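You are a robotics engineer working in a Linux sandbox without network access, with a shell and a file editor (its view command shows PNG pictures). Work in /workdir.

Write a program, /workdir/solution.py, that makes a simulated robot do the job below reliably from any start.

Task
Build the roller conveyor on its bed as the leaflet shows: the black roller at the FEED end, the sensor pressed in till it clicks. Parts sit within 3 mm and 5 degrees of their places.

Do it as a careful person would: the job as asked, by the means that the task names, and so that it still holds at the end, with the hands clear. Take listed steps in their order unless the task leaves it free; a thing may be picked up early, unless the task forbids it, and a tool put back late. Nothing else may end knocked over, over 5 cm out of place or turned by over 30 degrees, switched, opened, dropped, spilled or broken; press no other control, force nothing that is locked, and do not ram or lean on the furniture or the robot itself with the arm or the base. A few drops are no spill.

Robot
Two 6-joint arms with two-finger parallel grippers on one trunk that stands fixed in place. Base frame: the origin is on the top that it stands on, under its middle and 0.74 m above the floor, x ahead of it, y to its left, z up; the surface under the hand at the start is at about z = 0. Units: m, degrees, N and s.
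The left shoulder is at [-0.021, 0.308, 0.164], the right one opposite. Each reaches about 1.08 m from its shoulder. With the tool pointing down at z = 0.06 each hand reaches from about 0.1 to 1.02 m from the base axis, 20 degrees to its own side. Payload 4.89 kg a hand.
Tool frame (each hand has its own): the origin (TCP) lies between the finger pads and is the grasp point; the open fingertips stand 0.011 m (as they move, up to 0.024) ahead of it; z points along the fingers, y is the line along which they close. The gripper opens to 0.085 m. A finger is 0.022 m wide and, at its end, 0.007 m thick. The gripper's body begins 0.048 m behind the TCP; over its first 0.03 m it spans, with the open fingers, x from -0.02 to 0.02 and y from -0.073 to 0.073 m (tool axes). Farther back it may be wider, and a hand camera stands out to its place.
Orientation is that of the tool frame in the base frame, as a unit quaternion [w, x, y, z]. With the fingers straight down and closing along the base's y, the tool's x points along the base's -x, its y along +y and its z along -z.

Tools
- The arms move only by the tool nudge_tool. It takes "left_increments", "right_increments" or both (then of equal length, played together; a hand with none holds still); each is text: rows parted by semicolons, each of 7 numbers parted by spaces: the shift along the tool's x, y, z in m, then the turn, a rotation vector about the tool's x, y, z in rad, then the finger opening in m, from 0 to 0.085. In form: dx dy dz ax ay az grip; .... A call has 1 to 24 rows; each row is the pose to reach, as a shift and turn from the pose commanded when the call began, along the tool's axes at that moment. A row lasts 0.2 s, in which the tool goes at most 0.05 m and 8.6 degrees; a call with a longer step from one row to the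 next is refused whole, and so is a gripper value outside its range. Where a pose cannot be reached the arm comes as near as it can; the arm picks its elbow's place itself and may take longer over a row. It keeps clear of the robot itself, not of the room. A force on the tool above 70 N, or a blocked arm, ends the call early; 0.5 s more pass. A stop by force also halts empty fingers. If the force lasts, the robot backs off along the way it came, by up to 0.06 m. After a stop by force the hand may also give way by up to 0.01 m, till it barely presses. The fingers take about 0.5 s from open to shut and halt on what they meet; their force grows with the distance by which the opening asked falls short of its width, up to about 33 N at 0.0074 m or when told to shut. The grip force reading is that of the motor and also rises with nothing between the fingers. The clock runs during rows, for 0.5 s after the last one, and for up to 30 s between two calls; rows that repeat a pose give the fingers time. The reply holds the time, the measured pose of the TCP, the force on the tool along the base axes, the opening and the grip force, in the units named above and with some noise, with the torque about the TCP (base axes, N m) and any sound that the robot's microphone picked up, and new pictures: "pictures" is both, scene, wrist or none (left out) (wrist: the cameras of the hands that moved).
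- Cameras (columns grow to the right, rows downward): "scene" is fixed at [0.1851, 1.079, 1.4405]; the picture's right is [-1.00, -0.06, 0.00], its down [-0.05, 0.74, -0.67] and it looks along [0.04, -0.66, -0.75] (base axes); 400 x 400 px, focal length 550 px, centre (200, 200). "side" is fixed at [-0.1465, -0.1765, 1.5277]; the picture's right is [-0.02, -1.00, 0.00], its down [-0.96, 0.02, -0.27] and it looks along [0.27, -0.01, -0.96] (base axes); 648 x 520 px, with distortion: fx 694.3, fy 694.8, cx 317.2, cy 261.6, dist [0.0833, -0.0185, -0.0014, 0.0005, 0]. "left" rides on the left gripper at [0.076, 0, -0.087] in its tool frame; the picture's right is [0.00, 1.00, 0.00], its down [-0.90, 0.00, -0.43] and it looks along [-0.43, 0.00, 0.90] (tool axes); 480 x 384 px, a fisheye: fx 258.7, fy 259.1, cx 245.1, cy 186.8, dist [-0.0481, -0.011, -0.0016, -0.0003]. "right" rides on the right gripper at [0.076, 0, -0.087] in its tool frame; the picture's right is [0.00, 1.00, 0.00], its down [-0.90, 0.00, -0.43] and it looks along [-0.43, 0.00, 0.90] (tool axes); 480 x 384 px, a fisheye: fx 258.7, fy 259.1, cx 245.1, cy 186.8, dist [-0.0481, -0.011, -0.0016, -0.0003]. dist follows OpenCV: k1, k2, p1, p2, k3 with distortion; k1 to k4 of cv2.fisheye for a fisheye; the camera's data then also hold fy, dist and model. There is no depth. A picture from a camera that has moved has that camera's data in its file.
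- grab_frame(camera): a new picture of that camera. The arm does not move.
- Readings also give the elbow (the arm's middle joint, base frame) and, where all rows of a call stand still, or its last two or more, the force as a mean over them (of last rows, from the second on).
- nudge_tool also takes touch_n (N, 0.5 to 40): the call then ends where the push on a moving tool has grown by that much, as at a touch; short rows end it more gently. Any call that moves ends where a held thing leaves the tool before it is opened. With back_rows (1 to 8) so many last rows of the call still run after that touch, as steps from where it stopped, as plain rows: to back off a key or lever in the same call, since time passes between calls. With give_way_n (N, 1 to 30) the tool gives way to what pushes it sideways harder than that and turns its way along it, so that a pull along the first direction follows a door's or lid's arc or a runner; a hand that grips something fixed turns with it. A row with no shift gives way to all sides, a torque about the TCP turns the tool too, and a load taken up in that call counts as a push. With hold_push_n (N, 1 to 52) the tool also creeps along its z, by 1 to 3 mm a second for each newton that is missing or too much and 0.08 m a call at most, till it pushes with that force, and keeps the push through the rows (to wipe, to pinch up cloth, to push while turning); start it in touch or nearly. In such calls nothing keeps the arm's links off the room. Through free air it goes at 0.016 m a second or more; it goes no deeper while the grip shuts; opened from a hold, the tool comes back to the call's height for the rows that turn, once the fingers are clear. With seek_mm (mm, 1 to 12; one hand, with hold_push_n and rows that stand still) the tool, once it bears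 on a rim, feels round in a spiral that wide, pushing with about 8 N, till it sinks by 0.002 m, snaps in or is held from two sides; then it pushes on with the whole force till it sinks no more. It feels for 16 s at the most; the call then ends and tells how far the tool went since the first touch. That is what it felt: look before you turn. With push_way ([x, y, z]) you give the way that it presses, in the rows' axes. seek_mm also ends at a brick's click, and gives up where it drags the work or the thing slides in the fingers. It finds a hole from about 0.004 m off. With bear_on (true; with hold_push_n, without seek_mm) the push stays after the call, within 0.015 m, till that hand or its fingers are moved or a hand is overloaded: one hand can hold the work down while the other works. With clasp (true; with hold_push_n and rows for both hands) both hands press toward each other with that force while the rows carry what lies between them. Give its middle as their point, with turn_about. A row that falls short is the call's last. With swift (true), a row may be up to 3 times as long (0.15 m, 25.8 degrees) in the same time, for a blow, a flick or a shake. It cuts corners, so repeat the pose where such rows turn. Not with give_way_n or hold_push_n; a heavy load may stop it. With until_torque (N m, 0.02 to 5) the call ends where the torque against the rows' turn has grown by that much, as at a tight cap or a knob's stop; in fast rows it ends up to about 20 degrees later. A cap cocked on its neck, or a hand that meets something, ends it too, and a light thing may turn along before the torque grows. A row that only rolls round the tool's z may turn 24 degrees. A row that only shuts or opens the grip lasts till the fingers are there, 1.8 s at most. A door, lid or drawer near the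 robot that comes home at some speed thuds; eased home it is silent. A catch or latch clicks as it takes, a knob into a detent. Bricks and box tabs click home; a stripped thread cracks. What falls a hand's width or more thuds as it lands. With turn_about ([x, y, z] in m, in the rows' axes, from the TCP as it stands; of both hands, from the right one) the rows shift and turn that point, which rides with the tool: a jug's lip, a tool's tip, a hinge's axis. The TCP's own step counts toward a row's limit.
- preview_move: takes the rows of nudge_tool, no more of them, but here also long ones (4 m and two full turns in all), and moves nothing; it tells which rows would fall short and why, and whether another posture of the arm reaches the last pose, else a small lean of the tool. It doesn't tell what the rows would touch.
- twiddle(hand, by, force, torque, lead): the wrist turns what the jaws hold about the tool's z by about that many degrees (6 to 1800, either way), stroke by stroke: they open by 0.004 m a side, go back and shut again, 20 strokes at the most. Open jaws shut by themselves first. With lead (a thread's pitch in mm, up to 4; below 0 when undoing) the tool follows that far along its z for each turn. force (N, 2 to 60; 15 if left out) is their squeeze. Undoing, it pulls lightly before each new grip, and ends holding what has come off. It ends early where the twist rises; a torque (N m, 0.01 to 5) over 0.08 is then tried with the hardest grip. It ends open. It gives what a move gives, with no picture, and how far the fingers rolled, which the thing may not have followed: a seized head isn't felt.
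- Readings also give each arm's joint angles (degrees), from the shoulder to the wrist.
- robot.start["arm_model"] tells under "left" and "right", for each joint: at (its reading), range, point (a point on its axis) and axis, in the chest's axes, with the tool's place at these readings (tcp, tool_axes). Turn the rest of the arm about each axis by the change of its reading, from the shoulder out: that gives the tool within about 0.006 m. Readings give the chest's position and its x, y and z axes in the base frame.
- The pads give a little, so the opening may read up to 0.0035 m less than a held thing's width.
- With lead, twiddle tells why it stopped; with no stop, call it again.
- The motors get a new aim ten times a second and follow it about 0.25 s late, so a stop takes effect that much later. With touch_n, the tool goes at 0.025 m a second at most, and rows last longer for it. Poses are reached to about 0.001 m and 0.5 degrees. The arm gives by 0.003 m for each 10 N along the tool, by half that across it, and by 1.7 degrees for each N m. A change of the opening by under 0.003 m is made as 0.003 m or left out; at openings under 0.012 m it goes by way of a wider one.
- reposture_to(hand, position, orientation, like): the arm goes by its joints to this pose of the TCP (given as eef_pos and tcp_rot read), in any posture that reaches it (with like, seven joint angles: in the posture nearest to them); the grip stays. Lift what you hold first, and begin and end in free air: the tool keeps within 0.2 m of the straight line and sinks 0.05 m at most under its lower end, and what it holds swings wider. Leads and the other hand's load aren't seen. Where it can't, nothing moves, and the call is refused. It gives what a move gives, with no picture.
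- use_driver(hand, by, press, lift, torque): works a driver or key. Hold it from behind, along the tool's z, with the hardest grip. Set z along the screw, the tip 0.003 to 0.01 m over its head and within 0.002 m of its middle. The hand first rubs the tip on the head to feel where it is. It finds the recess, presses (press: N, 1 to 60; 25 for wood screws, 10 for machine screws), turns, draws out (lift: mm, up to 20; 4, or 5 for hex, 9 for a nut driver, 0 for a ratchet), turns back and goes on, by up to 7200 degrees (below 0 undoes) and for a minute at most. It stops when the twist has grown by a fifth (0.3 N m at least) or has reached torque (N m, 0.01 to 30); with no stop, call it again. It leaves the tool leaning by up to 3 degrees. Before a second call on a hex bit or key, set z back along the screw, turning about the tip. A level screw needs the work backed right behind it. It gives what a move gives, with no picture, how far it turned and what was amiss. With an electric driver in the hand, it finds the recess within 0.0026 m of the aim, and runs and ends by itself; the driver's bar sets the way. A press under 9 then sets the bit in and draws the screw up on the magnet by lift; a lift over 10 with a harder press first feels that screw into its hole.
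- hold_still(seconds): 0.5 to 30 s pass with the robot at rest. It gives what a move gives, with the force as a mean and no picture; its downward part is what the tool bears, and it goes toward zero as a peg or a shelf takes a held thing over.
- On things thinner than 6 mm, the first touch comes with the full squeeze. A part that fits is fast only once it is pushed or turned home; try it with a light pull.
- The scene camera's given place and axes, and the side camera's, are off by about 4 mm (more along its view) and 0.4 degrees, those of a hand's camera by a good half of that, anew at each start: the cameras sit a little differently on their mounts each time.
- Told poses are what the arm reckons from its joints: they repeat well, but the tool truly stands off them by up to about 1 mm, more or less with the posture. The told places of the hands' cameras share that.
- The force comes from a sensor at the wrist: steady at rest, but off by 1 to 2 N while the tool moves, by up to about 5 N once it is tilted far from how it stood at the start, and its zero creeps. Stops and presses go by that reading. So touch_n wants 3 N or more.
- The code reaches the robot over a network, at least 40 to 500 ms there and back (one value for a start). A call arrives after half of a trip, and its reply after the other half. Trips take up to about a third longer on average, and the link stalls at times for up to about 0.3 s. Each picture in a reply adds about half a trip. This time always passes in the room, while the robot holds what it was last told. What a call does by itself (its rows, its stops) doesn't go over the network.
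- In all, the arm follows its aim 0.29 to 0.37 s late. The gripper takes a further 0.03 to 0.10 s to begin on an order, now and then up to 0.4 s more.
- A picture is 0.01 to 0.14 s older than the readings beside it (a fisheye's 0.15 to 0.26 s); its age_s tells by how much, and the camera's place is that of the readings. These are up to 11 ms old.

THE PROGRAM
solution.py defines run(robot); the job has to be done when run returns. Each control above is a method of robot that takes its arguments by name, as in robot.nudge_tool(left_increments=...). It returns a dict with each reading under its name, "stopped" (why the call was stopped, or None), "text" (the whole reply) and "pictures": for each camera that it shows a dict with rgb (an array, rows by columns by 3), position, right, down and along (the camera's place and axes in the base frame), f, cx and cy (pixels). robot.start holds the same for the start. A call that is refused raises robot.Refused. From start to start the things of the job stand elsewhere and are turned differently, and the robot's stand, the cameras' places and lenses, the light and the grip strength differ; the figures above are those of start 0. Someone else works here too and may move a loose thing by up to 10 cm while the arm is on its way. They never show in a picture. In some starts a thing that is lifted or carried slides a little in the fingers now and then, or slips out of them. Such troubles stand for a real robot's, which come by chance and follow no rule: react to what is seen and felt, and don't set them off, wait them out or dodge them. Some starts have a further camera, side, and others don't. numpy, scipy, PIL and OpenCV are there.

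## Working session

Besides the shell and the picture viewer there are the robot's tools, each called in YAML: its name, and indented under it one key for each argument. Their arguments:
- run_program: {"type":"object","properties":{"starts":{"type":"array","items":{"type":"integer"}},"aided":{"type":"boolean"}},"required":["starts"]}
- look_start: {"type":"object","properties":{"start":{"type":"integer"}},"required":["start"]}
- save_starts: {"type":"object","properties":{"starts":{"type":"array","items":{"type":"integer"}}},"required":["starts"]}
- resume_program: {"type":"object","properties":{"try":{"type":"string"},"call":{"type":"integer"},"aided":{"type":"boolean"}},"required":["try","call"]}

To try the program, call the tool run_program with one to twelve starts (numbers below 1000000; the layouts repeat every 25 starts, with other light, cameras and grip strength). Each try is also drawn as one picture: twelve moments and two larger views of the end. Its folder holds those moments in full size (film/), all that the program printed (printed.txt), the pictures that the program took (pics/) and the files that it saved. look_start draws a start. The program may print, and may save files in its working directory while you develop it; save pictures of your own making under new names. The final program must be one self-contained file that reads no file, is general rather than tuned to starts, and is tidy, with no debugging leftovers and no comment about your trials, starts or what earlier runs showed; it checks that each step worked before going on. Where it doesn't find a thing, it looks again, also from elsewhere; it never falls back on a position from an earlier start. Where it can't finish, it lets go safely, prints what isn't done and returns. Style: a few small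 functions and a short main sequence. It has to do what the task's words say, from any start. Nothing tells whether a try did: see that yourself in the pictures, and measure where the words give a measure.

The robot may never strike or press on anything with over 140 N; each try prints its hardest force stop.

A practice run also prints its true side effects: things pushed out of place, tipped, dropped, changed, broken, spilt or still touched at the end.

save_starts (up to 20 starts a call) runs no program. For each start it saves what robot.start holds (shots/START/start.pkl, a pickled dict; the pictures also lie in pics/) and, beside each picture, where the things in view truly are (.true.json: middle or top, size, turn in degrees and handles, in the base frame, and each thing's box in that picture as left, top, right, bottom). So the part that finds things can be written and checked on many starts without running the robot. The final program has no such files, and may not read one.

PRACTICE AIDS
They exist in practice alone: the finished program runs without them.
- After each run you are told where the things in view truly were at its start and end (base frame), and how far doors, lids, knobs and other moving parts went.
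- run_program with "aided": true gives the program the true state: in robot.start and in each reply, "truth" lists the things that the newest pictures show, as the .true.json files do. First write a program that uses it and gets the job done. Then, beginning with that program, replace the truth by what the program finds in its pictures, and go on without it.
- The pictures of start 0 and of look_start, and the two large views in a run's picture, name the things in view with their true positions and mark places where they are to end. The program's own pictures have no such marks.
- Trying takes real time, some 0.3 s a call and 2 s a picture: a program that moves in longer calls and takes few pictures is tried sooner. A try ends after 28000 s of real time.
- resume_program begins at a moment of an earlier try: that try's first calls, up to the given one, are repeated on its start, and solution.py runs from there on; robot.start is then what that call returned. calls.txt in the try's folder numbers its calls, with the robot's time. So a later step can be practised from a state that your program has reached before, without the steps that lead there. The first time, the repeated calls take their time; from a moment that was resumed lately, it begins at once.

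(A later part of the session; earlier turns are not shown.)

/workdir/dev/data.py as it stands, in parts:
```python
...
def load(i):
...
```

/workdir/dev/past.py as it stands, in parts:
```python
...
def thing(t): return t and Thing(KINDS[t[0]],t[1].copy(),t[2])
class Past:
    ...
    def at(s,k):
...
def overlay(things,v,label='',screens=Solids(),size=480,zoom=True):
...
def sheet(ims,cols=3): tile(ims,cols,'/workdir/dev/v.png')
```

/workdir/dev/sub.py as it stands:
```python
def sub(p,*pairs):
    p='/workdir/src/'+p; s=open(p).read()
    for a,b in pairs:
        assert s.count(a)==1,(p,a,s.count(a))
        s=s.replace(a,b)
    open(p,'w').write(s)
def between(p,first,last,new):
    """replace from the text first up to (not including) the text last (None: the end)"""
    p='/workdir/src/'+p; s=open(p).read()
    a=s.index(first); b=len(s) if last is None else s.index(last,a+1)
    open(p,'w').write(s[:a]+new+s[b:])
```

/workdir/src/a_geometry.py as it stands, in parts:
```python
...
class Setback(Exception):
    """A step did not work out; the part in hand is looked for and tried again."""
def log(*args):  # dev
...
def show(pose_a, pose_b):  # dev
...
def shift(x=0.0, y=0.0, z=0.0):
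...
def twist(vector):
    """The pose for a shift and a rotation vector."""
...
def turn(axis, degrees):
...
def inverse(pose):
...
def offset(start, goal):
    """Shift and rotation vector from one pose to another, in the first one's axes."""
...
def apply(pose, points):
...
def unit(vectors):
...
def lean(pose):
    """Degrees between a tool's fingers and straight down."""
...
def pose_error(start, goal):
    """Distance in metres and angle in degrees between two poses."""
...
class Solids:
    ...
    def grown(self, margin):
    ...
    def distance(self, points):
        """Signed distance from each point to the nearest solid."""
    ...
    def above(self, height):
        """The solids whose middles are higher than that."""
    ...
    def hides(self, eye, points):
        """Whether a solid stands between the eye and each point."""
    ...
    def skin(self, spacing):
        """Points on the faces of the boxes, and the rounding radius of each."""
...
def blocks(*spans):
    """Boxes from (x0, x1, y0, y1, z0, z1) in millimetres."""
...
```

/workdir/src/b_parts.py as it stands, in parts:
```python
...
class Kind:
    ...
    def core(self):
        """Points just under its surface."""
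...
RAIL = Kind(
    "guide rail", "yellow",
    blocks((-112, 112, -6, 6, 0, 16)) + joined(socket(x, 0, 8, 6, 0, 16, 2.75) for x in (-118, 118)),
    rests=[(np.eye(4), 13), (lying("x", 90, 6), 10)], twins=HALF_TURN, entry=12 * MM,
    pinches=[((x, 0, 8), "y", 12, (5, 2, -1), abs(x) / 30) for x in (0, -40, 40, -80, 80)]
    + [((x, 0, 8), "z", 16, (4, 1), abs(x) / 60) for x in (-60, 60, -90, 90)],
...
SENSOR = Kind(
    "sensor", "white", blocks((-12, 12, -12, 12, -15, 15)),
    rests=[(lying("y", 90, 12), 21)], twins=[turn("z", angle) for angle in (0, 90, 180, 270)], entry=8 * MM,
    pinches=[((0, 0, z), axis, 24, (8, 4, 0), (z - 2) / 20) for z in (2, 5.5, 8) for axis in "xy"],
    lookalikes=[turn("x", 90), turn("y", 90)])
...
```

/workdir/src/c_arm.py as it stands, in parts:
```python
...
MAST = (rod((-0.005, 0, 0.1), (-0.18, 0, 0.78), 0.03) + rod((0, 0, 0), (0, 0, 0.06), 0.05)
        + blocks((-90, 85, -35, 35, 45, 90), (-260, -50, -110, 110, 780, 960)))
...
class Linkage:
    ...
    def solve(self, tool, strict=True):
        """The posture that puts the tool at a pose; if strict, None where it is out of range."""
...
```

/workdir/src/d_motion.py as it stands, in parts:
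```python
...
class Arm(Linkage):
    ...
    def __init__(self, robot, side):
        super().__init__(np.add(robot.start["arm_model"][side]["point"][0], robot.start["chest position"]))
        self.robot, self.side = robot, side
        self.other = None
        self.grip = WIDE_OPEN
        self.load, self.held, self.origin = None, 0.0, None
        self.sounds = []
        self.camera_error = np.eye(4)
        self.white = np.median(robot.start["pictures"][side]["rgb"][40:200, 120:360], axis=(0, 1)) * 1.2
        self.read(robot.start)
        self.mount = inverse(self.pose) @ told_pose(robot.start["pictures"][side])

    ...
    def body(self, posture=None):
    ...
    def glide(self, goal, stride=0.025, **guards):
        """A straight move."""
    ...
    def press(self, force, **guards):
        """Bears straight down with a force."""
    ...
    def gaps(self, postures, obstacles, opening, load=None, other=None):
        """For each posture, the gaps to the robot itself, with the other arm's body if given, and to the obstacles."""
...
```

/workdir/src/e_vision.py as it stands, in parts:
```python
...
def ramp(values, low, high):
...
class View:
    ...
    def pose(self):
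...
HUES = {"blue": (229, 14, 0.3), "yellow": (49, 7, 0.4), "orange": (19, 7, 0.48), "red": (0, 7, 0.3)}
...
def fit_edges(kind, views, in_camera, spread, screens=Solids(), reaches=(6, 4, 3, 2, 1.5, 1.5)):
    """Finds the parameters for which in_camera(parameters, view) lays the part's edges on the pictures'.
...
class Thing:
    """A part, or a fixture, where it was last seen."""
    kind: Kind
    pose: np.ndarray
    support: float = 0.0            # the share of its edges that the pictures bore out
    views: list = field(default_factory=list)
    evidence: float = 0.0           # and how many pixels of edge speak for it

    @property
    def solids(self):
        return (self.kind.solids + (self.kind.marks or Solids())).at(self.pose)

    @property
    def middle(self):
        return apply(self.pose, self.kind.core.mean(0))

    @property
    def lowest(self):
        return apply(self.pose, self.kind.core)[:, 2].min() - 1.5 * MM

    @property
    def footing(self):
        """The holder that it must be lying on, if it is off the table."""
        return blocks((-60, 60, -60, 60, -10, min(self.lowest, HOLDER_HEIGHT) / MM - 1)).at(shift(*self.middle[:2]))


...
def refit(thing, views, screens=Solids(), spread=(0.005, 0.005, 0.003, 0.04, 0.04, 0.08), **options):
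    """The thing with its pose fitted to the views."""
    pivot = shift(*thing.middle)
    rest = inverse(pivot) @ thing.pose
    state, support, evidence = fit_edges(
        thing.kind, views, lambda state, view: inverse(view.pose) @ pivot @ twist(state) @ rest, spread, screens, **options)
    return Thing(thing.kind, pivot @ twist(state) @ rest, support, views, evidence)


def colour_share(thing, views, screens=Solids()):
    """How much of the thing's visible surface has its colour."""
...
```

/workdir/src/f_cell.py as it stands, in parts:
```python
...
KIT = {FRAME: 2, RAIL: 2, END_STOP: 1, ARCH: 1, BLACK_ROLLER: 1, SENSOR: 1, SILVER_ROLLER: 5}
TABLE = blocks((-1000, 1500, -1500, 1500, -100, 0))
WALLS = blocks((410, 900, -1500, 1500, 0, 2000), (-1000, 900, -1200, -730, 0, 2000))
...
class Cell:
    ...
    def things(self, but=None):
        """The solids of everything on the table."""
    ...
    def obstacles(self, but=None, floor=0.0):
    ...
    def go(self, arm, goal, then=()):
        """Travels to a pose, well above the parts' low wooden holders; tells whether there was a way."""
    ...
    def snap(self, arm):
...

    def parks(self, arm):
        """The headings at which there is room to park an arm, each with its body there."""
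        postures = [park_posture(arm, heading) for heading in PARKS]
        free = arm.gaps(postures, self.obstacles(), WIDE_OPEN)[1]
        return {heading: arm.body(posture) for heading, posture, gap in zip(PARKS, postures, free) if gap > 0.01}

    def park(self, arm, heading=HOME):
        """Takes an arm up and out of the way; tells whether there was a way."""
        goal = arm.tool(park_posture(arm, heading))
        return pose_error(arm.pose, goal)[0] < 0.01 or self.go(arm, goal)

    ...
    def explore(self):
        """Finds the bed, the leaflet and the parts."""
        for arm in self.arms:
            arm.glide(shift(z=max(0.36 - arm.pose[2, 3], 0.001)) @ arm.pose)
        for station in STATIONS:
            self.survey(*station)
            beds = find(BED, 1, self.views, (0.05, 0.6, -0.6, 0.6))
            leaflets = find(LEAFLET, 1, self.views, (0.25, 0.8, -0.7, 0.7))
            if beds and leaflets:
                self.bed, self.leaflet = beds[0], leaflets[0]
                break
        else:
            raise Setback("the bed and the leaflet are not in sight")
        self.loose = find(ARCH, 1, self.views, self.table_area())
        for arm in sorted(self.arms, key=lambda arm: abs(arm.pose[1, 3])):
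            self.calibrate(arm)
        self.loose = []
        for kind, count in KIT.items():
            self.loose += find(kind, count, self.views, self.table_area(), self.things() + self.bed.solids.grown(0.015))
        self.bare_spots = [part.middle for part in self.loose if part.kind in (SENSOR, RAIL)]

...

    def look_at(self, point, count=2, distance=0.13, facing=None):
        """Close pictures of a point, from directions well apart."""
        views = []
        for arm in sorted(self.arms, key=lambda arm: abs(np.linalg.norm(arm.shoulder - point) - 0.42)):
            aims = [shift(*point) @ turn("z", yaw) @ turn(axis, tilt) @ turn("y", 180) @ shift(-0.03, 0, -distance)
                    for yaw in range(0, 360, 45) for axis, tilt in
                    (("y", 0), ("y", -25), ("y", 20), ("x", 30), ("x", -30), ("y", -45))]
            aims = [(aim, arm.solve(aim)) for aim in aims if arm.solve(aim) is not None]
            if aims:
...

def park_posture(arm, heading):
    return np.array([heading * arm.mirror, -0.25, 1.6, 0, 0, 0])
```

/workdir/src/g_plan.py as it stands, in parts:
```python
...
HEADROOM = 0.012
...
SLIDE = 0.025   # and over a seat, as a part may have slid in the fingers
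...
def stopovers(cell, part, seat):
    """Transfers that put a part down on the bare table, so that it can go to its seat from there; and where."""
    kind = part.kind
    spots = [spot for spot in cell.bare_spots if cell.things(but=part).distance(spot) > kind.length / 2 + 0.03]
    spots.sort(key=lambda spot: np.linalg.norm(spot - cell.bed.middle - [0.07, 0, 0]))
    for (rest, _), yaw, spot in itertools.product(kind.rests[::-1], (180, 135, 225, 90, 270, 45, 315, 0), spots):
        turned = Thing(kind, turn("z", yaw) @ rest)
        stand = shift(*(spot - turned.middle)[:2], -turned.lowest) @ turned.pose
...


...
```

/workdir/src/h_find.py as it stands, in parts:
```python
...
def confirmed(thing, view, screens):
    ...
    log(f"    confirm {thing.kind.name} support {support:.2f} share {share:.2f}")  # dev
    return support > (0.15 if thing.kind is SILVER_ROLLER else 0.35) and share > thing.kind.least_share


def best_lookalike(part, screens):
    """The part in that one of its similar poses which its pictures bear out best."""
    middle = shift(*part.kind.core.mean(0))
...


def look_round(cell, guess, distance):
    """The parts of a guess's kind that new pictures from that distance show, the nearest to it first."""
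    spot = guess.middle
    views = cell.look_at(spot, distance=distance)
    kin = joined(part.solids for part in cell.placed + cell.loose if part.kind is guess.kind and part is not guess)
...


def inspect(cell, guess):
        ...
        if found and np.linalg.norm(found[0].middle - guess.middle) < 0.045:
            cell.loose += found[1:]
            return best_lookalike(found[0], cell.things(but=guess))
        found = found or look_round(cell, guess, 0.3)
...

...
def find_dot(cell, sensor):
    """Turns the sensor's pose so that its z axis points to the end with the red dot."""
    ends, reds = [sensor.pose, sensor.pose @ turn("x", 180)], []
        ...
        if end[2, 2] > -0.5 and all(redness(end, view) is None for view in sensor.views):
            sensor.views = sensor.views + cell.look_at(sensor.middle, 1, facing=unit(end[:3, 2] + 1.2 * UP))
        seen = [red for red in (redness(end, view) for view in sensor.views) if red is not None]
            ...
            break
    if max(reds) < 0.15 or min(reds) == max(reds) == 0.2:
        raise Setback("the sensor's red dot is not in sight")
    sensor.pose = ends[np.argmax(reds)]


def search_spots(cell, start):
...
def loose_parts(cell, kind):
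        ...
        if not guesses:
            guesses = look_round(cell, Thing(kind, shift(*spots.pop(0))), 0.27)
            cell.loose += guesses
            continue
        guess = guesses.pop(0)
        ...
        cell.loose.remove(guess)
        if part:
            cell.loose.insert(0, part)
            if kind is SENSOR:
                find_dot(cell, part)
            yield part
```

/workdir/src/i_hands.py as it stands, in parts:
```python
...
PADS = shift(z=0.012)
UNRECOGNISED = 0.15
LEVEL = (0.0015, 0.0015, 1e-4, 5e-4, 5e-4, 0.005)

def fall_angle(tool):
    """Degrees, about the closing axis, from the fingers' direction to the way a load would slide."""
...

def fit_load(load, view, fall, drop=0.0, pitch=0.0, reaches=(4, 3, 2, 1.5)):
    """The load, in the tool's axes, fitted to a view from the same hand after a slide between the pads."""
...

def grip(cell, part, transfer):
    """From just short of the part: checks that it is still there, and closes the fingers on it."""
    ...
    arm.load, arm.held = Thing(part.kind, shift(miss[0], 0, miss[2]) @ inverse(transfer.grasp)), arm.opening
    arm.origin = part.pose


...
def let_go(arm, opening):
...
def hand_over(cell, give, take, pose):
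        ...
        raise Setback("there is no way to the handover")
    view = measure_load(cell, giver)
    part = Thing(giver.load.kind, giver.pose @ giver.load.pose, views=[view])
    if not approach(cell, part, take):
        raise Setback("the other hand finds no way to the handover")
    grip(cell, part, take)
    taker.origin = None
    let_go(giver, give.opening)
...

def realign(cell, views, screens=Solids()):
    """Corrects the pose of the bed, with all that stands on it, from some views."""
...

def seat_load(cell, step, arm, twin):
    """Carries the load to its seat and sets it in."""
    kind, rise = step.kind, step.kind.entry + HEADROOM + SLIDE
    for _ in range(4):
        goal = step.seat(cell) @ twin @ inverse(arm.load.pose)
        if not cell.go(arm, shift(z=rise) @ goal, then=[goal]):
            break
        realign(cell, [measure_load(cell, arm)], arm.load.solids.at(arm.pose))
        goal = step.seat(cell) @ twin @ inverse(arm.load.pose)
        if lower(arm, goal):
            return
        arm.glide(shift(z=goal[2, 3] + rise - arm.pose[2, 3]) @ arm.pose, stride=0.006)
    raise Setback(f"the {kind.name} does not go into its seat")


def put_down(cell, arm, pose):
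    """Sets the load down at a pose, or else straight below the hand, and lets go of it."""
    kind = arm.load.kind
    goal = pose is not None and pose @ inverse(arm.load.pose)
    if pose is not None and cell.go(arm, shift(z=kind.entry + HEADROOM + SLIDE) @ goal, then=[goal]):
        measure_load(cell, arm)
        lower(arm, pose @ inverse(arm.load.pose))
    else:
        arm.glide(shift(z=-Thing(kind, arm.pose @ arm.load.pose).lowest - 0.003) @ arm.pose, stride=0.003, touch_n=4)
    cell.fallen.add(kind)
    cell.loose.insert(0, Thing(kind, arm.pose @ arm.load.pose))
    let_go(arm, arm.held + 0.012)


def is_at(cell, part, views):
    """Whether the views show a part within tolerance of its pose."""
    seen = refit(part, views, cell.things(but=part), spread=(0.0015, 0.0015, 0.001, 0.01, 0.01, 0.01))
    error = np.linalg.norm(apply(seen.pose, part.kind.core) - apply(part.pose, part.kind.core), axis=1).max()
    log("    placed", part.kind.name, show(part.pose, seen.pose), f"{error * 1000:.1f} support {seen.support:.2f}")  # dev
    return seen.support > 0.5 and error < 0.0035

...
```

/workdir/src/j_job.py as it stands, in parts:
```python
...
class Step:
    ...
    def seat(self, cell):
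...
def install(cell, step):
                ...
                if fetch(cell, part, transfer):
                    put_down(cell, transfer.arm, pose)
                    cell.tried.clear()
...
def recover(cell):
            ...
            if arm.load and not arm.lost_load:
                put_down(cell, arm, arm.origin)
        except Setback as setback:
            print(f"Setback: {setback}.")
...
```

```bash
cd /workdir/dev && python - <<'E'
from sub import *
sub('e_vision.py',
('''    evidence: float = 0.0           # and how many pixels of edge speak for it
''','''    evidence: float = 0.0           # and how many pixels of edge speak for it
    flat: bool = False              # whether it is known to lie flat on the table
'''),
('''    rest = inverse(pivot) @ thing.pose
    state, support, evidence = fit_edges(
        thing.kind, views, lambda state, view: inverse(view.pose) @ pivot @ twist(state) @ rest, spread, screens, **options)
    return Thing(thing.kind, pivot @ twist(state) @ rest, support, views, evidence)
''','''    rest = inverse(pivot) @ thing.pose
    state, support, evidence = fit_edges(
        thing.kind, views, lambda state, view: inverse(view.pose) @ pivot @ twist(state) @ rest,
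        np.where([0, 0, *[thing.flat] * 3, 0], 1e-6, spread), screens, **options)
    return Thing(thing.kind, pivot @ twist(state) @ rest, support, views, evidence, thing.flat)
'''))
between('h_find.py','def best_lookalike','def look_round','''def laid_flat(part):
    """The part as it would lie on the table, on the face that is most nearly down."""
    axis = np.argmax(np.abs(part.pose[2, :3]))
    face = part.pose[:3, axis] * np.sign(part.pose[2, axis])
    level = Thing(part.kind, twist([*part.middle, *np.cross(face, UP)]) @ shift(*-part.middle) @ part.pose)
    return Thing(part.kind, shift(z=-level.lowest) @ level.pose, flat=True)


def best_lookalike(part, screens):
    """Of the poses that look much like a part's, turned or shifted along it, the one its pictures bear out best."""
    kind, views, middle = part.kind, part.views, shift(*part.kind.core.mean(0))
    starts = [Thing(kind, part.pose @ middle @ twin @ inverse(middle)) for twin in kind.lookalikes]
    if kind in ON_BARE_TABLE and part.lowest < 0.008:
        starts += [laid_flat(start) for start in [part, *starts]]
    fits = [part] + [refit(start, views, screens, spread=(0.005, 0.005, 0.003, 0.04, 0.04, 0.3),
                           reaches=(10, 8, 6, 4, 3, 2, 1.5, 1.5)) for start in starts]
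    fits = [refit(Thing(kind, fit.pose @ shift(x * MM), flat=fit.flat), views, screens, reaches=(3, 2, 1.5, 1.5))
            for fit in fits for x in range(-12, 13, 2)]
    best = max(fits, key=lambda fit: fit.support + 0.06 * fit.flat)
    log("    lookalikes", show(part.pose, best.pose), f"{part.support:.2f} {best.support:.2f}", best.flat)  # dev
    return best


''')
sub('f_cell.py',('TABLE = blocks','ON_BARE_TABLE = RAIL, SENSOR\nTABLE = blocks'),('part.kind in (SENSOR, RAIL)','part.kind in ON_BARE_TABLE'))
E
cat > t32.py <<'E'
# loose parts: as located at the pick vs best_lookalike now
from past import *
import glob,os,h_find,time
h_find.log=lambda *a:None
ims=[]
for d in sorted(sum([glob.glob(f'/workdir/runs/{a}*') for a in sys.argv[2:]],[])):
    run=os.path.basename(d); P=Past(run)
    for i,k in enumerate(P.keys):
        if P.S[k]['caller']=='grip':
            c,arm,v=P.at(k); part=c.loose[0]
            if part.kind.name not in sys.argv[1].split(','): continue
            ks=[j for j in P.keys[i-2:i] if P.S[j]['caller']=='look_at']
            views=[P.at(j)[2] for j in ks]; c,arm,v=P.at(k); part=c.loose[0]; scr=c.things(but=part)
            part=refit(part,views,scr,reaches=(2,1.5)); t=time.time(); best=best_lookalike(part,scr); t=time.time()-t
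            print(run,k,part.kind.name,np.round((best.middle-part.middle)@part.pose[:3,:3]*1000,1),round(pose_error(part.pose,best.pose)[1]),f'{part.support:.2f} {best.support:.2f}',best.flat,round(part.middle[2]*1000,1),round(best.middle[2]*1000,1),round(t,1))
            if np.linalg.norm(best.middle-part.middle)>0.002: ims+= [overlay([best],w,run[2:],scr,size=400) for w in views]
if ims: sheet(ims[:16],4)
E
python t32.py "guide rail,sensor" 019 020 021
```

```text
020_start28 307 guide rail [ 0.2 -0.2  0.9] 1 0.86 0.88 True 7.2 8.0 0.6
020_start28 336 guide rail [ 0.   0.5 -1.7] 5 0.77 0.75 True 9.8 8.0 0.5
020_start28 358 guide rail [-0.2  0.   0.4] 0 0.76 0.77 False 12.4 12.7 0.5
020_start46 289 guide rail [-0.2  0.2 -0.6] 0 0.77 0.76 True 8.6 8.0 0.5
020_start46 340 guide rail [ 0.4  0.5 -1.2] 4 0.76 0.71 True 9.2 8.0 0.5
020_start46 389 guide rail [-0.1  0.3 -1.1] 0 0.86 0.80 True 9.1 8.0 0.5
020_start46 481 sensor [0.2 0.  0.1] 0 0.75 0.74 True 12.2 12.0 0.5
021_start28 327 guide rail [-0.1 -0.2  0.2] 2 0.82 0.79 False 13.7 14.0 0.5
021_start28 359 guide rail [ 0.1  0.8 -1.6] 4 0.78 0.74 True 9.7 8.0 0.4
021_start28 450 sensor [ 0.2 -0.1 -0.2] 1 0.74 0.72 True 12.2 12.0 0.5
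021_start32 279 guide rail [ 0.2  0.  -0.2] 0 0.78 0.79 False 9.0 8.7 0.4
021_start32 307 guide rail [ 7.6 -0.  -0.1] 0 0.59 0.79 False 9.2 9.2 0.5
021_start32 391 sensor [ 0.6  0.1 -0.1] 1 0.85 0.85 True 12.6 12.0 0.5
021_start33 293 guide rail [-0.9  0.1 -0.1] 3 0.80 0.77 True 8.1 8.0 0.5
021_start33 321 guide rail [-0.1 -0.   0.2] 0 0.80 0.83 False 12.1 12.3 0.5
021_start33 377 guide rail [-0.8  0.1 -3.8] 3 0.74 0.79 True 11.8 8.0 0.5
021_start39 287 guide rail [ 0.   0.2 -2.6] 2 0.76 0.80 True 10.6 8.0 0.5
021_start39 315 guide rail [-0.1  0.  -0.3] 0 0.82 0.82 True 8.3 8.0 0.5
021_start39 411 sensor [ 0.3  0.1 -0. ] 2 0.80 0.80 True 12.3 12.0 0.6
021_start39 428 sensor [0.4 0.1 0. ] 0 0.86 0.84 True 12.4 12.0 0.6
021_start39 497 sensor [-0.2 -0.   0. ] 1 0.87 0.86 True 11.8 12.0 0.6
```

View /workdir/dev/v.png

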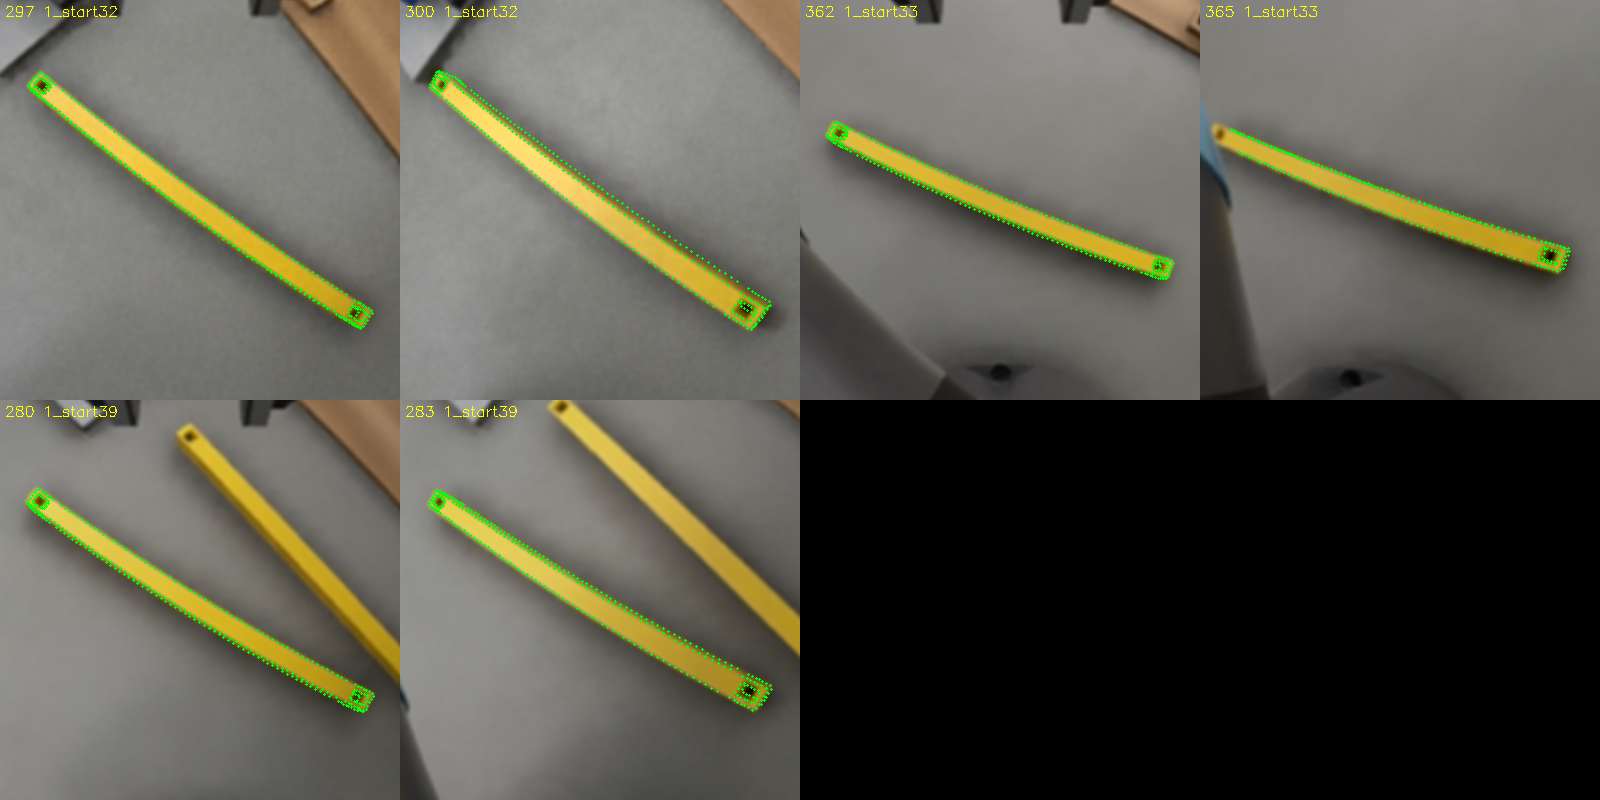

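```bash
cd /workdir/dev && cat > t33.py <<'E'
from past import *
import h_find
ims=[]
for a in sys.argv[1:]:
    run,k=a.split(':'); k=int(k); P=Past(run); i=P.keys.index(k)
    views=[P.at(j)[2] for j in P.keys[i-2:i+1]]; c,arm,v=P.at(k); part=c.loose[0]; scr=c.things(but=part)
    part=refit(part,views[:2],scr,reaches=(2,1.5)); best=best_lookalike(part,scr)
    fl=refit(laid_flat(best),views[:2],scr,reaches=(8,6,4,3,2,1.5)); print(a,best.support,fl.support,show(best.pose,fl.pose),best.middle,[np.round(w.pose[:3,3]-best.middle,3)@best.pose[:3,:3] for w in views])
    ims+=[overlay([best,fl],w,run[2:],scr,size=520) for w in views]
sheet(ims,3)
E
python t33.py 020_start28:358 021_start28:327 021_start33:321
```

```text
    lookalikes [-0.2, 0.0, 0.4, -0.0, 0.2, 0.0] 0.76 0.77 False
020_start28:358 0.7728437679133028 0.7378999589490931 [1.1, 1.4, -4.6, 4.6, -0.8, 0.2] [ 0.23068066 -0.36343817  0.01271428] [array([0.01948922, 0.01837691, 0.29074122]), array([-0.14922112, -0.01349561,  0.24760235]), array([-0.00562897, -0.00028107,  0.15541955])]
    lookalikes [-0.1, -0.4, 0.2, -1.8, 0.1, -0.0] 0.82 0.79 False
021_start28:327 0.7875543908447967 0.6189002275525894 [0.9, 1.6, -5.9, 8.4, -2.1, 0.1] [ 0.13384923 -0.06850722  0.0139866 ] [array([-0.03369951, -0.00251927,  0.27761123]), array([-0.16182026,  0.01070268,  0.22835423]), array([-0.0103951 , -0.00752593,  0.16542461])]
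    lookalikes [-0.1, -0.0, 0.2, -0.2, 0.0, 0.0] 0.80 0.83 False
021_start33:321 0.8299061216024964 0.7318663162637589 [0.7, 0.6, -4.3, 3.1, -0.3, -0.0] [ 0.18331389 -0.29356775  0.01227949] [array([-0.02016917,  0.02565281,  0.28473521]), array([-0.14970593, -0.02308738,  0.24343604]), array([ 0.14777053, -0.00186454,  0.09770565])]
```

View /workdir/dev/v.png

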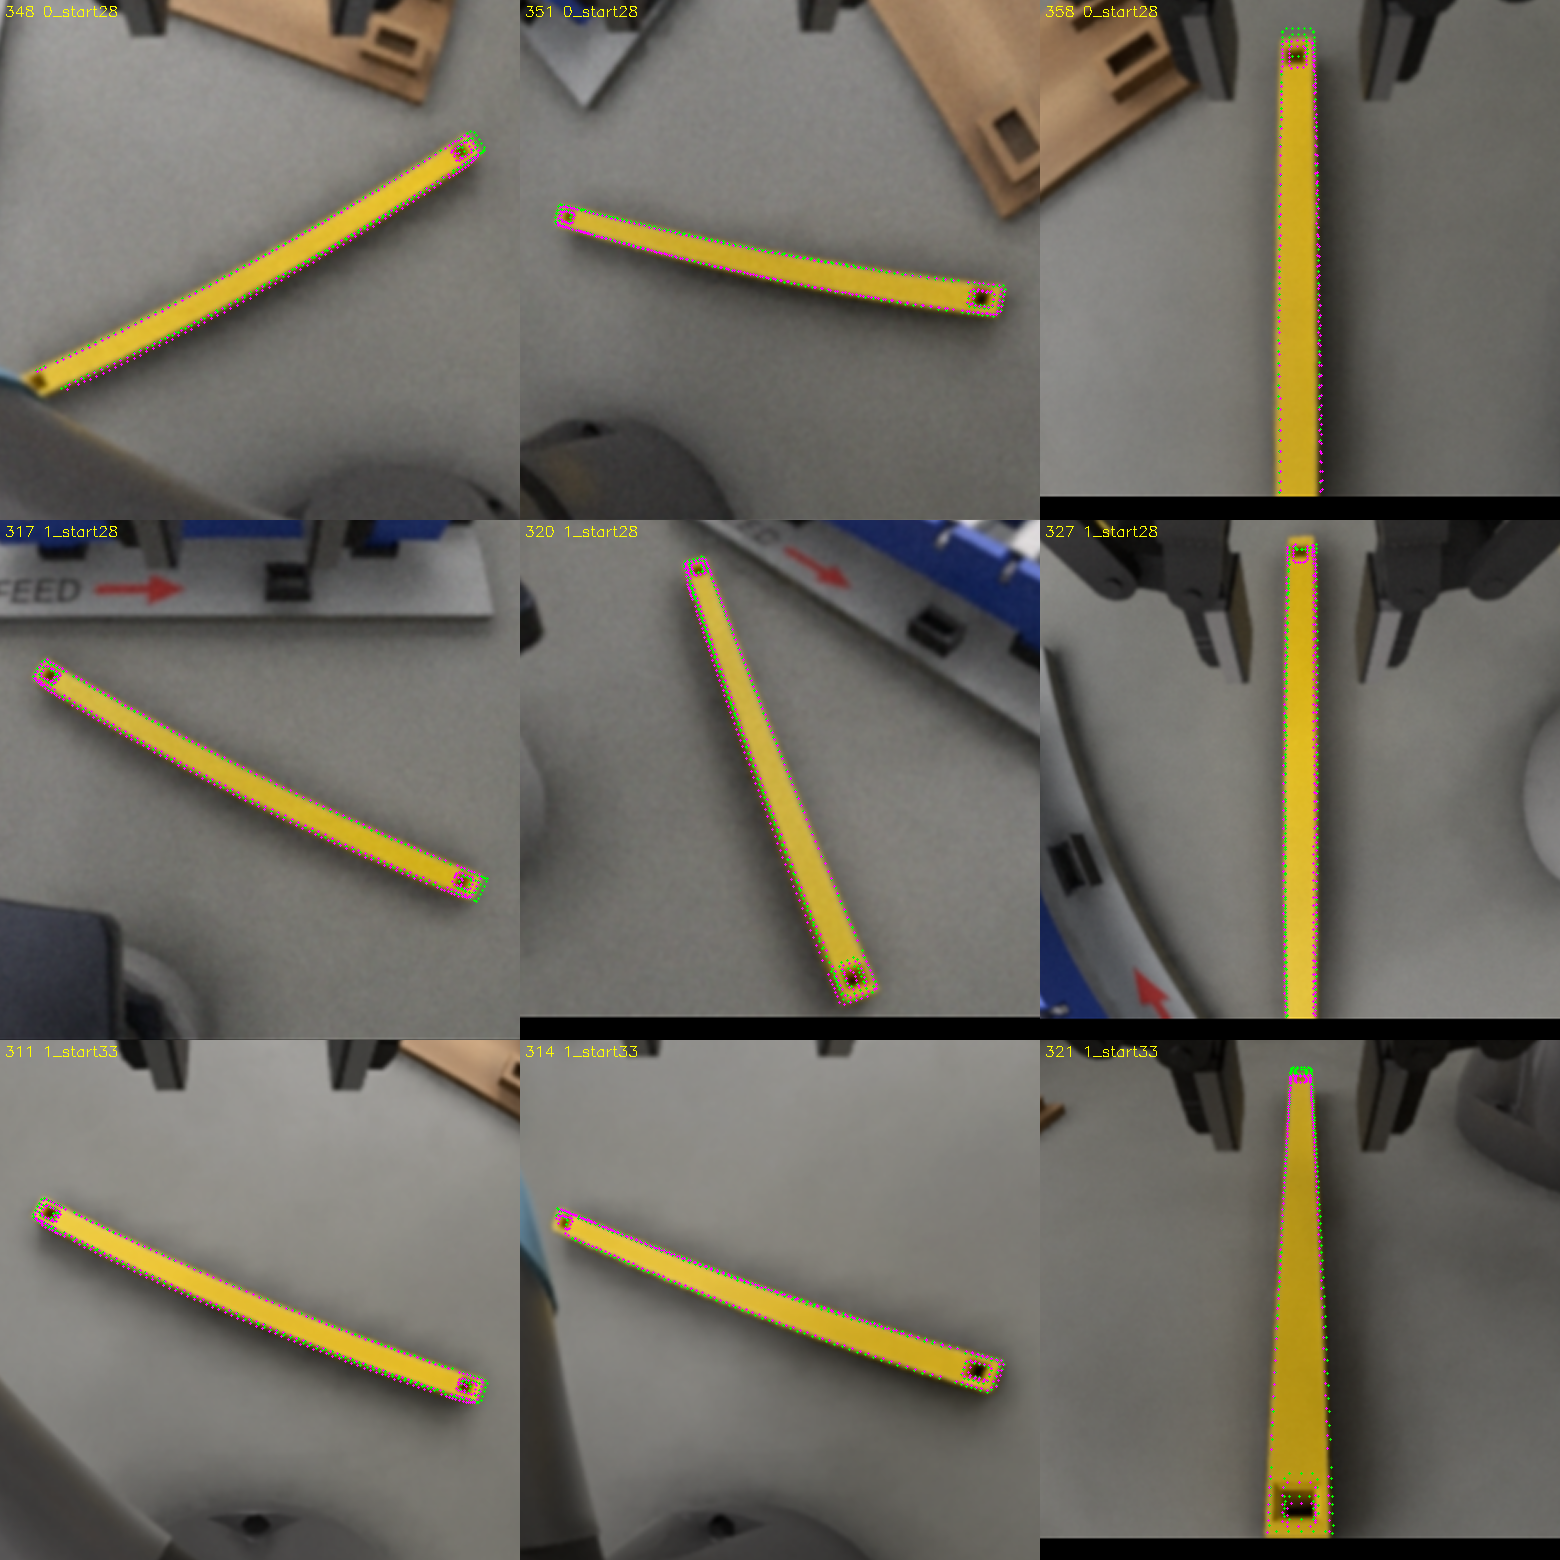

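```bash
cd /workdir/dev && python - <<'E'
from sub import *
sub('h_find.py',('fit.support + 0.06 * fit.flat','fit.support + 0.18 * fit.flat'),
('cell.look_at(spot, distance=distance)','cell.look_at(spot, distance=distance, along=guess.pose[:3, 0])'),
('facing=unit(end[:3, 2] + 1.2 * UP))','facing=[unit(end[:3, 2] + 1.2 * UP)])'),
('''    return support > (0.15 if thing.kind is SILVER_ROLLER else 0.35) and share > thing.kind.least_share
''','''    return support > 0.6 or support > (0.2 if thing.kind is SILVER_ROLLER else 0.3) and share > thing.kind.least_share
'''),
('''            cell.loose += found[1:]
''','''            cell.note(found[1:])
'''),
('''            guesses = look_round(cell, Thing(kind, shift(*spots.pop(0))), 0.27)
            cell.loose += guesses
''','''            guesses = cell.note(look_round(cell, Thing(kind, shift(*spots.pop(0))), 0.27))
'''),
('''        if part:
            cell.loose.insert(0, part)
            if kind is SENSOR:
                find_dot(cell, part)
            yield part
''','''        if part:
            cell.loose.insert(0, part)
            if kind is not SENSOR or find_dot(cell, part):
                yield part
            else:
                cell.loose.remove(part)
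'''),
('''    """Turns the sensor's pose so that its z axis points to the end with the red dot."""''',
 '''    """Turns the sensor's pose so that its z axis points to the end with the red dot; tells whether there is one."""'''),
('''    if max(reds) < 0.15 or min(reds) == max(reds) == 0.2:
        raise Setback("the sensor's red dot is not in sight")
    sensor.pose = ends[np.argmax(reds)]
''','''    sensor.pose = ends[np.argmax(reds)]
    return max(reds) > 0.15 and reds != [0.2, 0.2]
'''))
sub('f_cell.py',
('''    def parks(self, arm):''','''    def note(self, parts):
        """Adds newly seen parts to the loose ones, as far as any of their kind are missing; returns those."""
        for part in parts:
            if sum(other.kind is part.kind for other in self.loose + self.placed) < KIT[part.kind]:
                self.loose.append(part)
        return [part for part in parts if part in self.loose]

    def parks(self, arm):'''),
('''        goal = arm.tool(park_posture(arm, heading))
''','''        goal, arm.parked = arm.tool(park_posture(arm, heading)), heading
'''))
between('f_cell.py','    def look_at(','def park_posture','''    def aims(self, arm, point, distance):
        """The tool poses, each with its posture, from which an arm can see a point without touching anything."""
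        aims = [shift(*point) @ turn("z", yaw) @ turn(axis, tilt) @ turn("y", 180) @ shift(-0.03, 0, -distance)
                for yaw in range(0, 360, 45) for axis, tilt in
                (("y", 0), ("y", -25), ("y", 20), ("x", 30), ("x", -30), ("y", -45), ("x", 55), ("x", -55))]
        aims = [(aim, arm.solve(aim)) for aim in aims if arm.solve(aim) is not None]
        if not aims:
            return []
        if not arm.other.load:
            self.park(arm.other)
        own, free = arm.gaps([posture for _, posture in aims], self.obstacles(), arm.opening, other=arm.other.body())
        blockers = arm.other.body() + arm.foot + MAST + self.things().grown(-0.004).above(point[2] + 0.03)
        return [(aim, posture) for (aim, posture), gap in zip(aims, np.minimum(own, free))
                if gap > 0.02 and not blockers.hides((aim @ arm.mount)[:3, 3], point[None])[0]]

    def look_at(self, point, count=2, distance=0.13, along=UP, facing=None):
        """Pictures of a point by a free hand: from one of the directions facing it, or else well apart across a line."""
        def cost(arm, aim, posture):
            eye = (aim @ arm.mount)[:3, 3]
            worth = min([np.linalg.norm(np.cross(eye - view.pose[:3, 3], along)) for view in views] + [0.12])
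            if facing is not None:
                worth = 0.5 * np.max(facing @ unit(eye - point))
            return lean(aim) / 40 + np.abs(posture - arm.posture).max() / 4 - worth / 0.04

        views = []
        for arm in sorted(self.arms, key=lambda arm: abs(np.linalg.norm(arm.shoulder - point) - 0.42)):
            aims = self.aims(arm, point, distance) if len(views) < count and not arm.load else []
            for _ in range(min(len(aims), 5)):
                aims.sort(key=lambda entry: cost(arm, *entry))
                if len(views) < count and self.go(arm, aims.pop(0)[0]):
                    views.append(self.snap(arm))
        return views


''')
sub('d_motion.py',('''        self.load, self.held, self.origin = None, 0.0, None
''','''        self.load, self.held, self.origin = None, 0.0, None
        self.unsure, self.parked = False, None
'''))
between('i_hands.py','def fit_load','def grip','''def fit_load(load, views, fall, drop=0.0, pitch=0.0, reaches=(4, 3, 2, 1.5)):
    """The load, in the tool's axes, fitted to views after a slide between the pads; the first is the hand's own."""
    axes = PADS @ turn("y", fall)
    rest = shift(z=drop) @ turn("y", pitch) @ inverse(axes) @ load.pose
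    spread = (0.0004, 0.0004, 0.001, 0.005, 0.01, 0.008) if len(views) == 1 else (0.002, 0.0004, 0.002, 0.005, 0.04, 0.008)
    state, support, evidence = fit_edges(
        load.kind, views, lambda state, view: inverse(view.pose) @ views[0].tool @ axes @ twist(state) @ rest,
        spread, reaches=reaches)
    return Thing(load.kind, axes @ twist(state) @ rest, support, views, evidence)


def locate_load(load, views, drops, pitches):
    """Where some views show the load in the fingers; the less change that takes, the likelier."""
    tool = views[0].tool
    falls = [fall_angle(tool)]
    falls += [fall for fall in (fall_angle(last.tool) for last in load.views[:1]) if abs(fall - falls[0]) > 20]

    def merit(entry):
        fall, fit = entry
        slide = offset(PADS @ turn("y", fall), fit.pose @ inverse(load.pose) @ PADS @ turn("y", fall))
        doubt = (0.06 * ramp(np.linalg.norm(slide[:3]), 0.0005, 0.003) + 0.1 * ramp(-slide[2], 0.001, 0.004)
                 + 0.15 * ramp(abs(slide[4]), 0.01, 0.05)) / len(views)
        share = colour_share(Thing(load.kind, tool @ fit.pose), views) if load.kind.colour in HUES else 1
        pinched = fit.solids.distance(BETWEEN_PADS).min() < 0.001
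        return (fit.evidence + 50) * (fit.support + 1) * (1 - doubt) * share ** 2 * pinched

    fits = sorted(((fall, fit_load(load, views, fall, drop * MM, pitch, (5, 3, 2)))
                   for fall in falls for drop in drops for pitch in pitches), key=merit)
    fits = [(fall, fit_load(fit, views, fall, reaches=(3, 2, 1.5))) for fall, fit in fits[-6:]]
    best = max((falls[0], fit_load(load, views, falls[0])), *fits, key=merit)[1]
    log("    in hand", show(PADS, best.pose @ inverse(load.pose) @ PADS),  # dev
        f"support {best.support:.2f} evidence {best.evidence:.0f} views {len(views)}")  # dev
    return best


def measure_load(cell, arm):
    """Measures the load with the hand's own camera, and notes whether that leaves any doubt."""
    before, arm.load = arm.load, locate_load(arm.load, [cell.snap(arm)], range(-3, 43, 3), (0, -3, 3))
    arm.unsure |= arm.load.support < 0.4 or np.linalg.norm(arm.load.middle - before.middle) > 0.004


def check_load(cell, arm):
    """Measures the load; if it has slid or is hard to make out, the other hand looks at it from the side."""
    measure_load(cell, arm)
    if arm.unsure:
        heading, sides = arm.other.parked, unit(np.outer((1, -1), arm.pose[:3, 1]) + 0.6 * UP)
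        views = cell.look_at(apply(arm.pose, arm.load.middle) - 0.02 * UP, 1, 0.15, facing=sides)
        cell.park(arm.other, heading)
        if views:
            arm.load = locate_load(arm.load, arm.load.views + views, range(-16, 37, 4), PIVOTS)
            arm.unsure = arm.load.support < 0.4


''')
sub('i_hands.py',('UNRECOGNISED = 0.15\n','BETWEEN_PADS = blocks((-10, 10, 0, 0, -12, 22)).skin(0.003)[0]\nPIVOTS = 0, -6, 6, -13, 13, -21, 21, -30, 30, -40, 40, -50, 50\n'),
('    arm.origin = part.pose\n','    arm.origin, arm.unsure = part.pose, False\n'),
('''    view = measure_load(cell, giver)
    part = Thing(giver.load.kind, giver.pose @ giver.load.pose, views=[view])
''','''    measure_load(cell, giver)
    part = Thing(giver.load.kind, giver.pose @ giver.load.pose, views=giver.load.views)
'''))
E
sed -n '/^def lower/,/^def is_at/p' ../src/i_hands.py | head -5
```

```text
def lower(arm, goal):
    """Lowers the load into its seat, feeling round if it bears on a rim; tells whether it got there."""
    entry = arm.load.kind.entry
    arm.glide(shift(z=entry + HEADROOM + SLIDE) @ goal)
    if not arm.glide(shift(z=entry + 0.004) @ goal, stride=0.004, touch_n=6):
```

```bash
cd /workdir/dev && python - <<'E'
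from sub import *
between('i_hands.py','def lower','def realign','''def hover(cell, arm, goal):
    """Carries the load to just above where a tool pose would put it; tells whether there was a way."""
    return cell.go(arm, shift(z=arm.load.kind.entry + HEADROOM + SLIDE) @ goal, then=[goal])


def lower(arm, goal):
    """Lowers the load until it bears, feeling round if that is on a rim; tells whether it got into its seat."""
    entry = arm.load.kind.entry
    bears = (arm.glide(shift(z=entry + 0.004) @ goal, stride=0.004, touch_n=6)
             or arm.glide(shift(z=-0.012) @ goal, stride=0.002, touch_n=6))
    log("    lowered", np.round((arm.pose[:3, 3] - goal[:3, 3]) * 1000, 1), arm.force)  # dev
    if arm.pose[2, 3] > goal[2, 3] + 0.003:
        arm.press(10)
        log("    pressed", np.round((arm.pose[:3, 3] - goal[:3, 3]) * 1000, 1), arm.force)  # dev
    if goal[2, 3] + 0.65 * entry < arm.pose[2, 3] < goal[2, 3] + entry + 0.004:
        arm.press(10, seek_mm=4)
        log("    sought", np.round((arm.pose[:3, 3] - goal[:3, 3]) * 1000, 1), arm.force, pose_error(arm.pose, goal)[1])  # dev
    return bears and arm.pose[2, 3] < goal[2, 3] + 0.65 * entry


''')
between('i_hands.py','def seat_load','def is_at','''def seat_load(cell, step, arm, twin):
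    """Carries the load to its seat and sets it in."""
    def goal():
        return step.seat(cell) @ twin @ inverse(arm.load.pose)

    for _ in range(4):
        if not hover(cell, arm, goal()):
            break
        check_load(cell, arm)
        realign(cell, arm.load.views[:1], arm.load.solids.at(arm.pose))
        if arm.load.support < 0.2 or not hover(cell, arm, goal()):
            break
        above = arm.pose[2, 3]
        if lower(arm, goal()):
            return
        arm.unsure = True
        arm.glide(shift(z=above - arm.pose[2, 3]) @ arm.pose, stride=0.006)
    raise Setback(f"the {step.kind.name} does not go into its seat")


def put_down(cell, arm, places):
    """Sets the load down at the first of some places in reach, each a tool pose over a floor height, or else here."""
    kind = arm.load.kind

    def goal(tool, floor):
        return shift(z=floor - Thing(kind, tool @ arm.load.pose).lowest) @ tool

    place = next((place for place in places if hover(cell, arm, goal(*place))), None) or (arm.pose, 0)
    lower(arm, goal(*place))
    cell.fallen.add(kind)
    cell.loose.insert(0, Thing(kind, arm.pose @ arm.load.pose))
    let_go(arm, arm.held + 0.012)


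''')
sub('i_hands.py',('arm.origin, arm.unsure = part.pose, False','arm.origin, arm.unsure = [(arm.pose, part.lowest)], False'),
('taker.origin = None','taker.origin = []'),
('return seen.support > 0.5 and error','return seen.support > 0.55 and error'),
('''    cell.loose.insert(0, part)
    raise Setback(f"the {step.kind.name} is not in its seat")''','''    cell.loose.insert(0, part)
    cell.fallen.add(step.kind)
    raise Setback(f"the {step.kind.name} is not in its seat")'''))
sub('d_motion.py',('None, 0.0, None\n','None, 0.0, []\n'))
sub('g_plan.py',('''    kind = part.kind
    spots = [spot for spot in cell.bare_spots if cell.things(but=part).distance(spot) > kind.length / 2 + 0.03]
    spots.sort(key=lambda spot: np.linalg.norm(spot - cell.bed.middle - [0.07, 0, 0]))
''','''    kind, spots = part.kind, cell.free_spots(part)
'''))
sub('f_cell.py',('''    def parks(self, arm):''','''    def free_spots(self, part):
        """The bare spots of the table that have room for a part, the handiest first."""
        spots = [spot for spot in self.bare_spots if self.things(but=part).distance(spot) > part.kind.length / 2 + 0.03]
        return sorted(spots, key=lambda spot: np.linalg.norm(spot - self.bed.middle - [0.07, 0, 0]))

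    def parks(self, arm):'''))
sub('j_job.py',('put_down(cell, transfer.arm, pose)','put_down(cell, transfer.arm, [(pose @ inverse(transfer.arm.load.pose), 0)])'),
('''                put_down(cell, arm, arm.origin)
''','''                moves = [spot - apply(arm.pose, arm.load.middle) for spot in cell.free_spots(arm.load)]
                put_down(cell, arm, arm.origin + [(shift(*move) @ arm.pose, 0) for move in moves])
'''))
E
cat rec.py; cat mock.py | head -80
```

```text
import pickle,time,sys
def hook(calls_len,states):
    """record light cell state at each snap"""
    import f_cell
    orig=f_cell.Cell.snap
    def T(t): return t and (t.kind.name,t.pose.copy(),float(t.support))
    def snap(c,arm):
        v=orig(c,arm); v.k=calls_len()
        states[v.k]=dict(side=arm.side,caller=sys._getframe(1).f_code.co_name,arms={a.side:(a.pose.copy(),a.opening,T(a.load)) for a in c.arms},
                         loose=[T(t) for t in c.loose],placed=[T(t) for t in c.placed],bed=T(c.bed),leaflet=T(c.leaflet))
        states['cal']={a.side:(a.camera_error.copy(),a.white.copy()) for a in c.arms}
        return v
    f_cell.Cell.snap=snap
class Recorder:
    """Wraps the robot, keeps every call and reply for offline replay."""
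    def __init__(s,robot):
        s.robot=robot; s.start=robot.start; s.Refused=robot.Refused; s.calls=[]; s.states={}
        hook(lambda:len(s.calls),s.states)
    def __getattr__(s,name):
        f=getattr(s.robot,name)
        def call(**kw):
            try: r=f(**kw)
            except s.Refused as e:
                s.calls.append((name,kw,str(e))); raise
            s.calls.append((name,kw,r))
            if name=='grab_frame': print(f'      #{len(s.calls)}',end='')
            return r
        return call
    def save(s):
        pickle.dump((s.start,s.calls),open('rec.pkl','wb')); pickle.dump(s.states,open('states.pkl','wb'))
class Replay:
    class Refused(Exception): pass
    def __init__(s,path): s.start,s.calls=pickle.load(open(path,'rb')); s.k=0
    def __getattr__(s,name):
        def call(**kw):
            if s.k>=len(s.calls): raise SystemExit('replay over')
            n,k,r=s.calls[s.k]; s.k+=1
            if n!=name: raise SystemExit(f'replay diverged at {s.k}: {n} vs {name}')
            if isinstance(r,str): raise s.Refused(r)
            return r
        return call
import sys,pickle,copy; sys.path[:0]=['/workdir/src']
from a_geometry import *
class Mock:
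    class Refused(Exception): pass
    def __init__(s,i):
        s.start=pickle.load(open(f'/workdir/shots/{i}/start.pkl','rb')); s.r={k:v for k,v in s.start.items() if k!='pictures'}; s.P={}; s.calls=0; s.rows=0
        for h in('left','right'):
            w,x,y,z=s.r[h+'_tcp_rot']; M=shift(*s.r[h+'_eef_pos']); M[:3,:3]=Rotation.from_quat([x,y,z,w]).as_matrix(); s.P[h]=M
    def nudge_tool(s,left_increments=None,right_increments=None,**kw):
        s.calls+=1
        for h,t in(('left',left_increments),('right',right_increments)):
            if t is None: continue
            R=np.array([[float(v) for v in r.split()] for r in t.split(';')]); assert len(R)<=24; s.rows+=len(R)
            prev=np.eye(4)
            for r in R:
                d,a=pose_error(prev,twist(r[:6])); assert d<=0.05 and a<=8.6,(d,a); prev=twist(r[:6])
            M=s.P[h]=s.P[h]@prev; x,y,z,w=Rotation.from_matrix(M[:3,:3]).as_quat()
            s.r.update({h+'_eef_pos':list(M[:3,3]),h+'_tcp_rot':[w,x,y,z],h+'_grip_width':R[-1,6]})
        return dict(s.r,stopped=None,pictures={})
    def preview_move(s,**kw): return {'text':'every row is in reach'}
    def hold_still(s,seconds): return dict(s.r,stopped=None,pictures={})
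    def grab_frame(s,camera):
        p=dict(s.start['pictures'][camera]); C=s.P[camera]@shift(0.076, 0, -0.087) @ turn("y", -25.4) @ turn("z", 90)
        p.update(position=C[:3,3],right=C[:3,0],down=C[:3,1],along=C[:3,2]); return {'pictures':{camera:p}}
```

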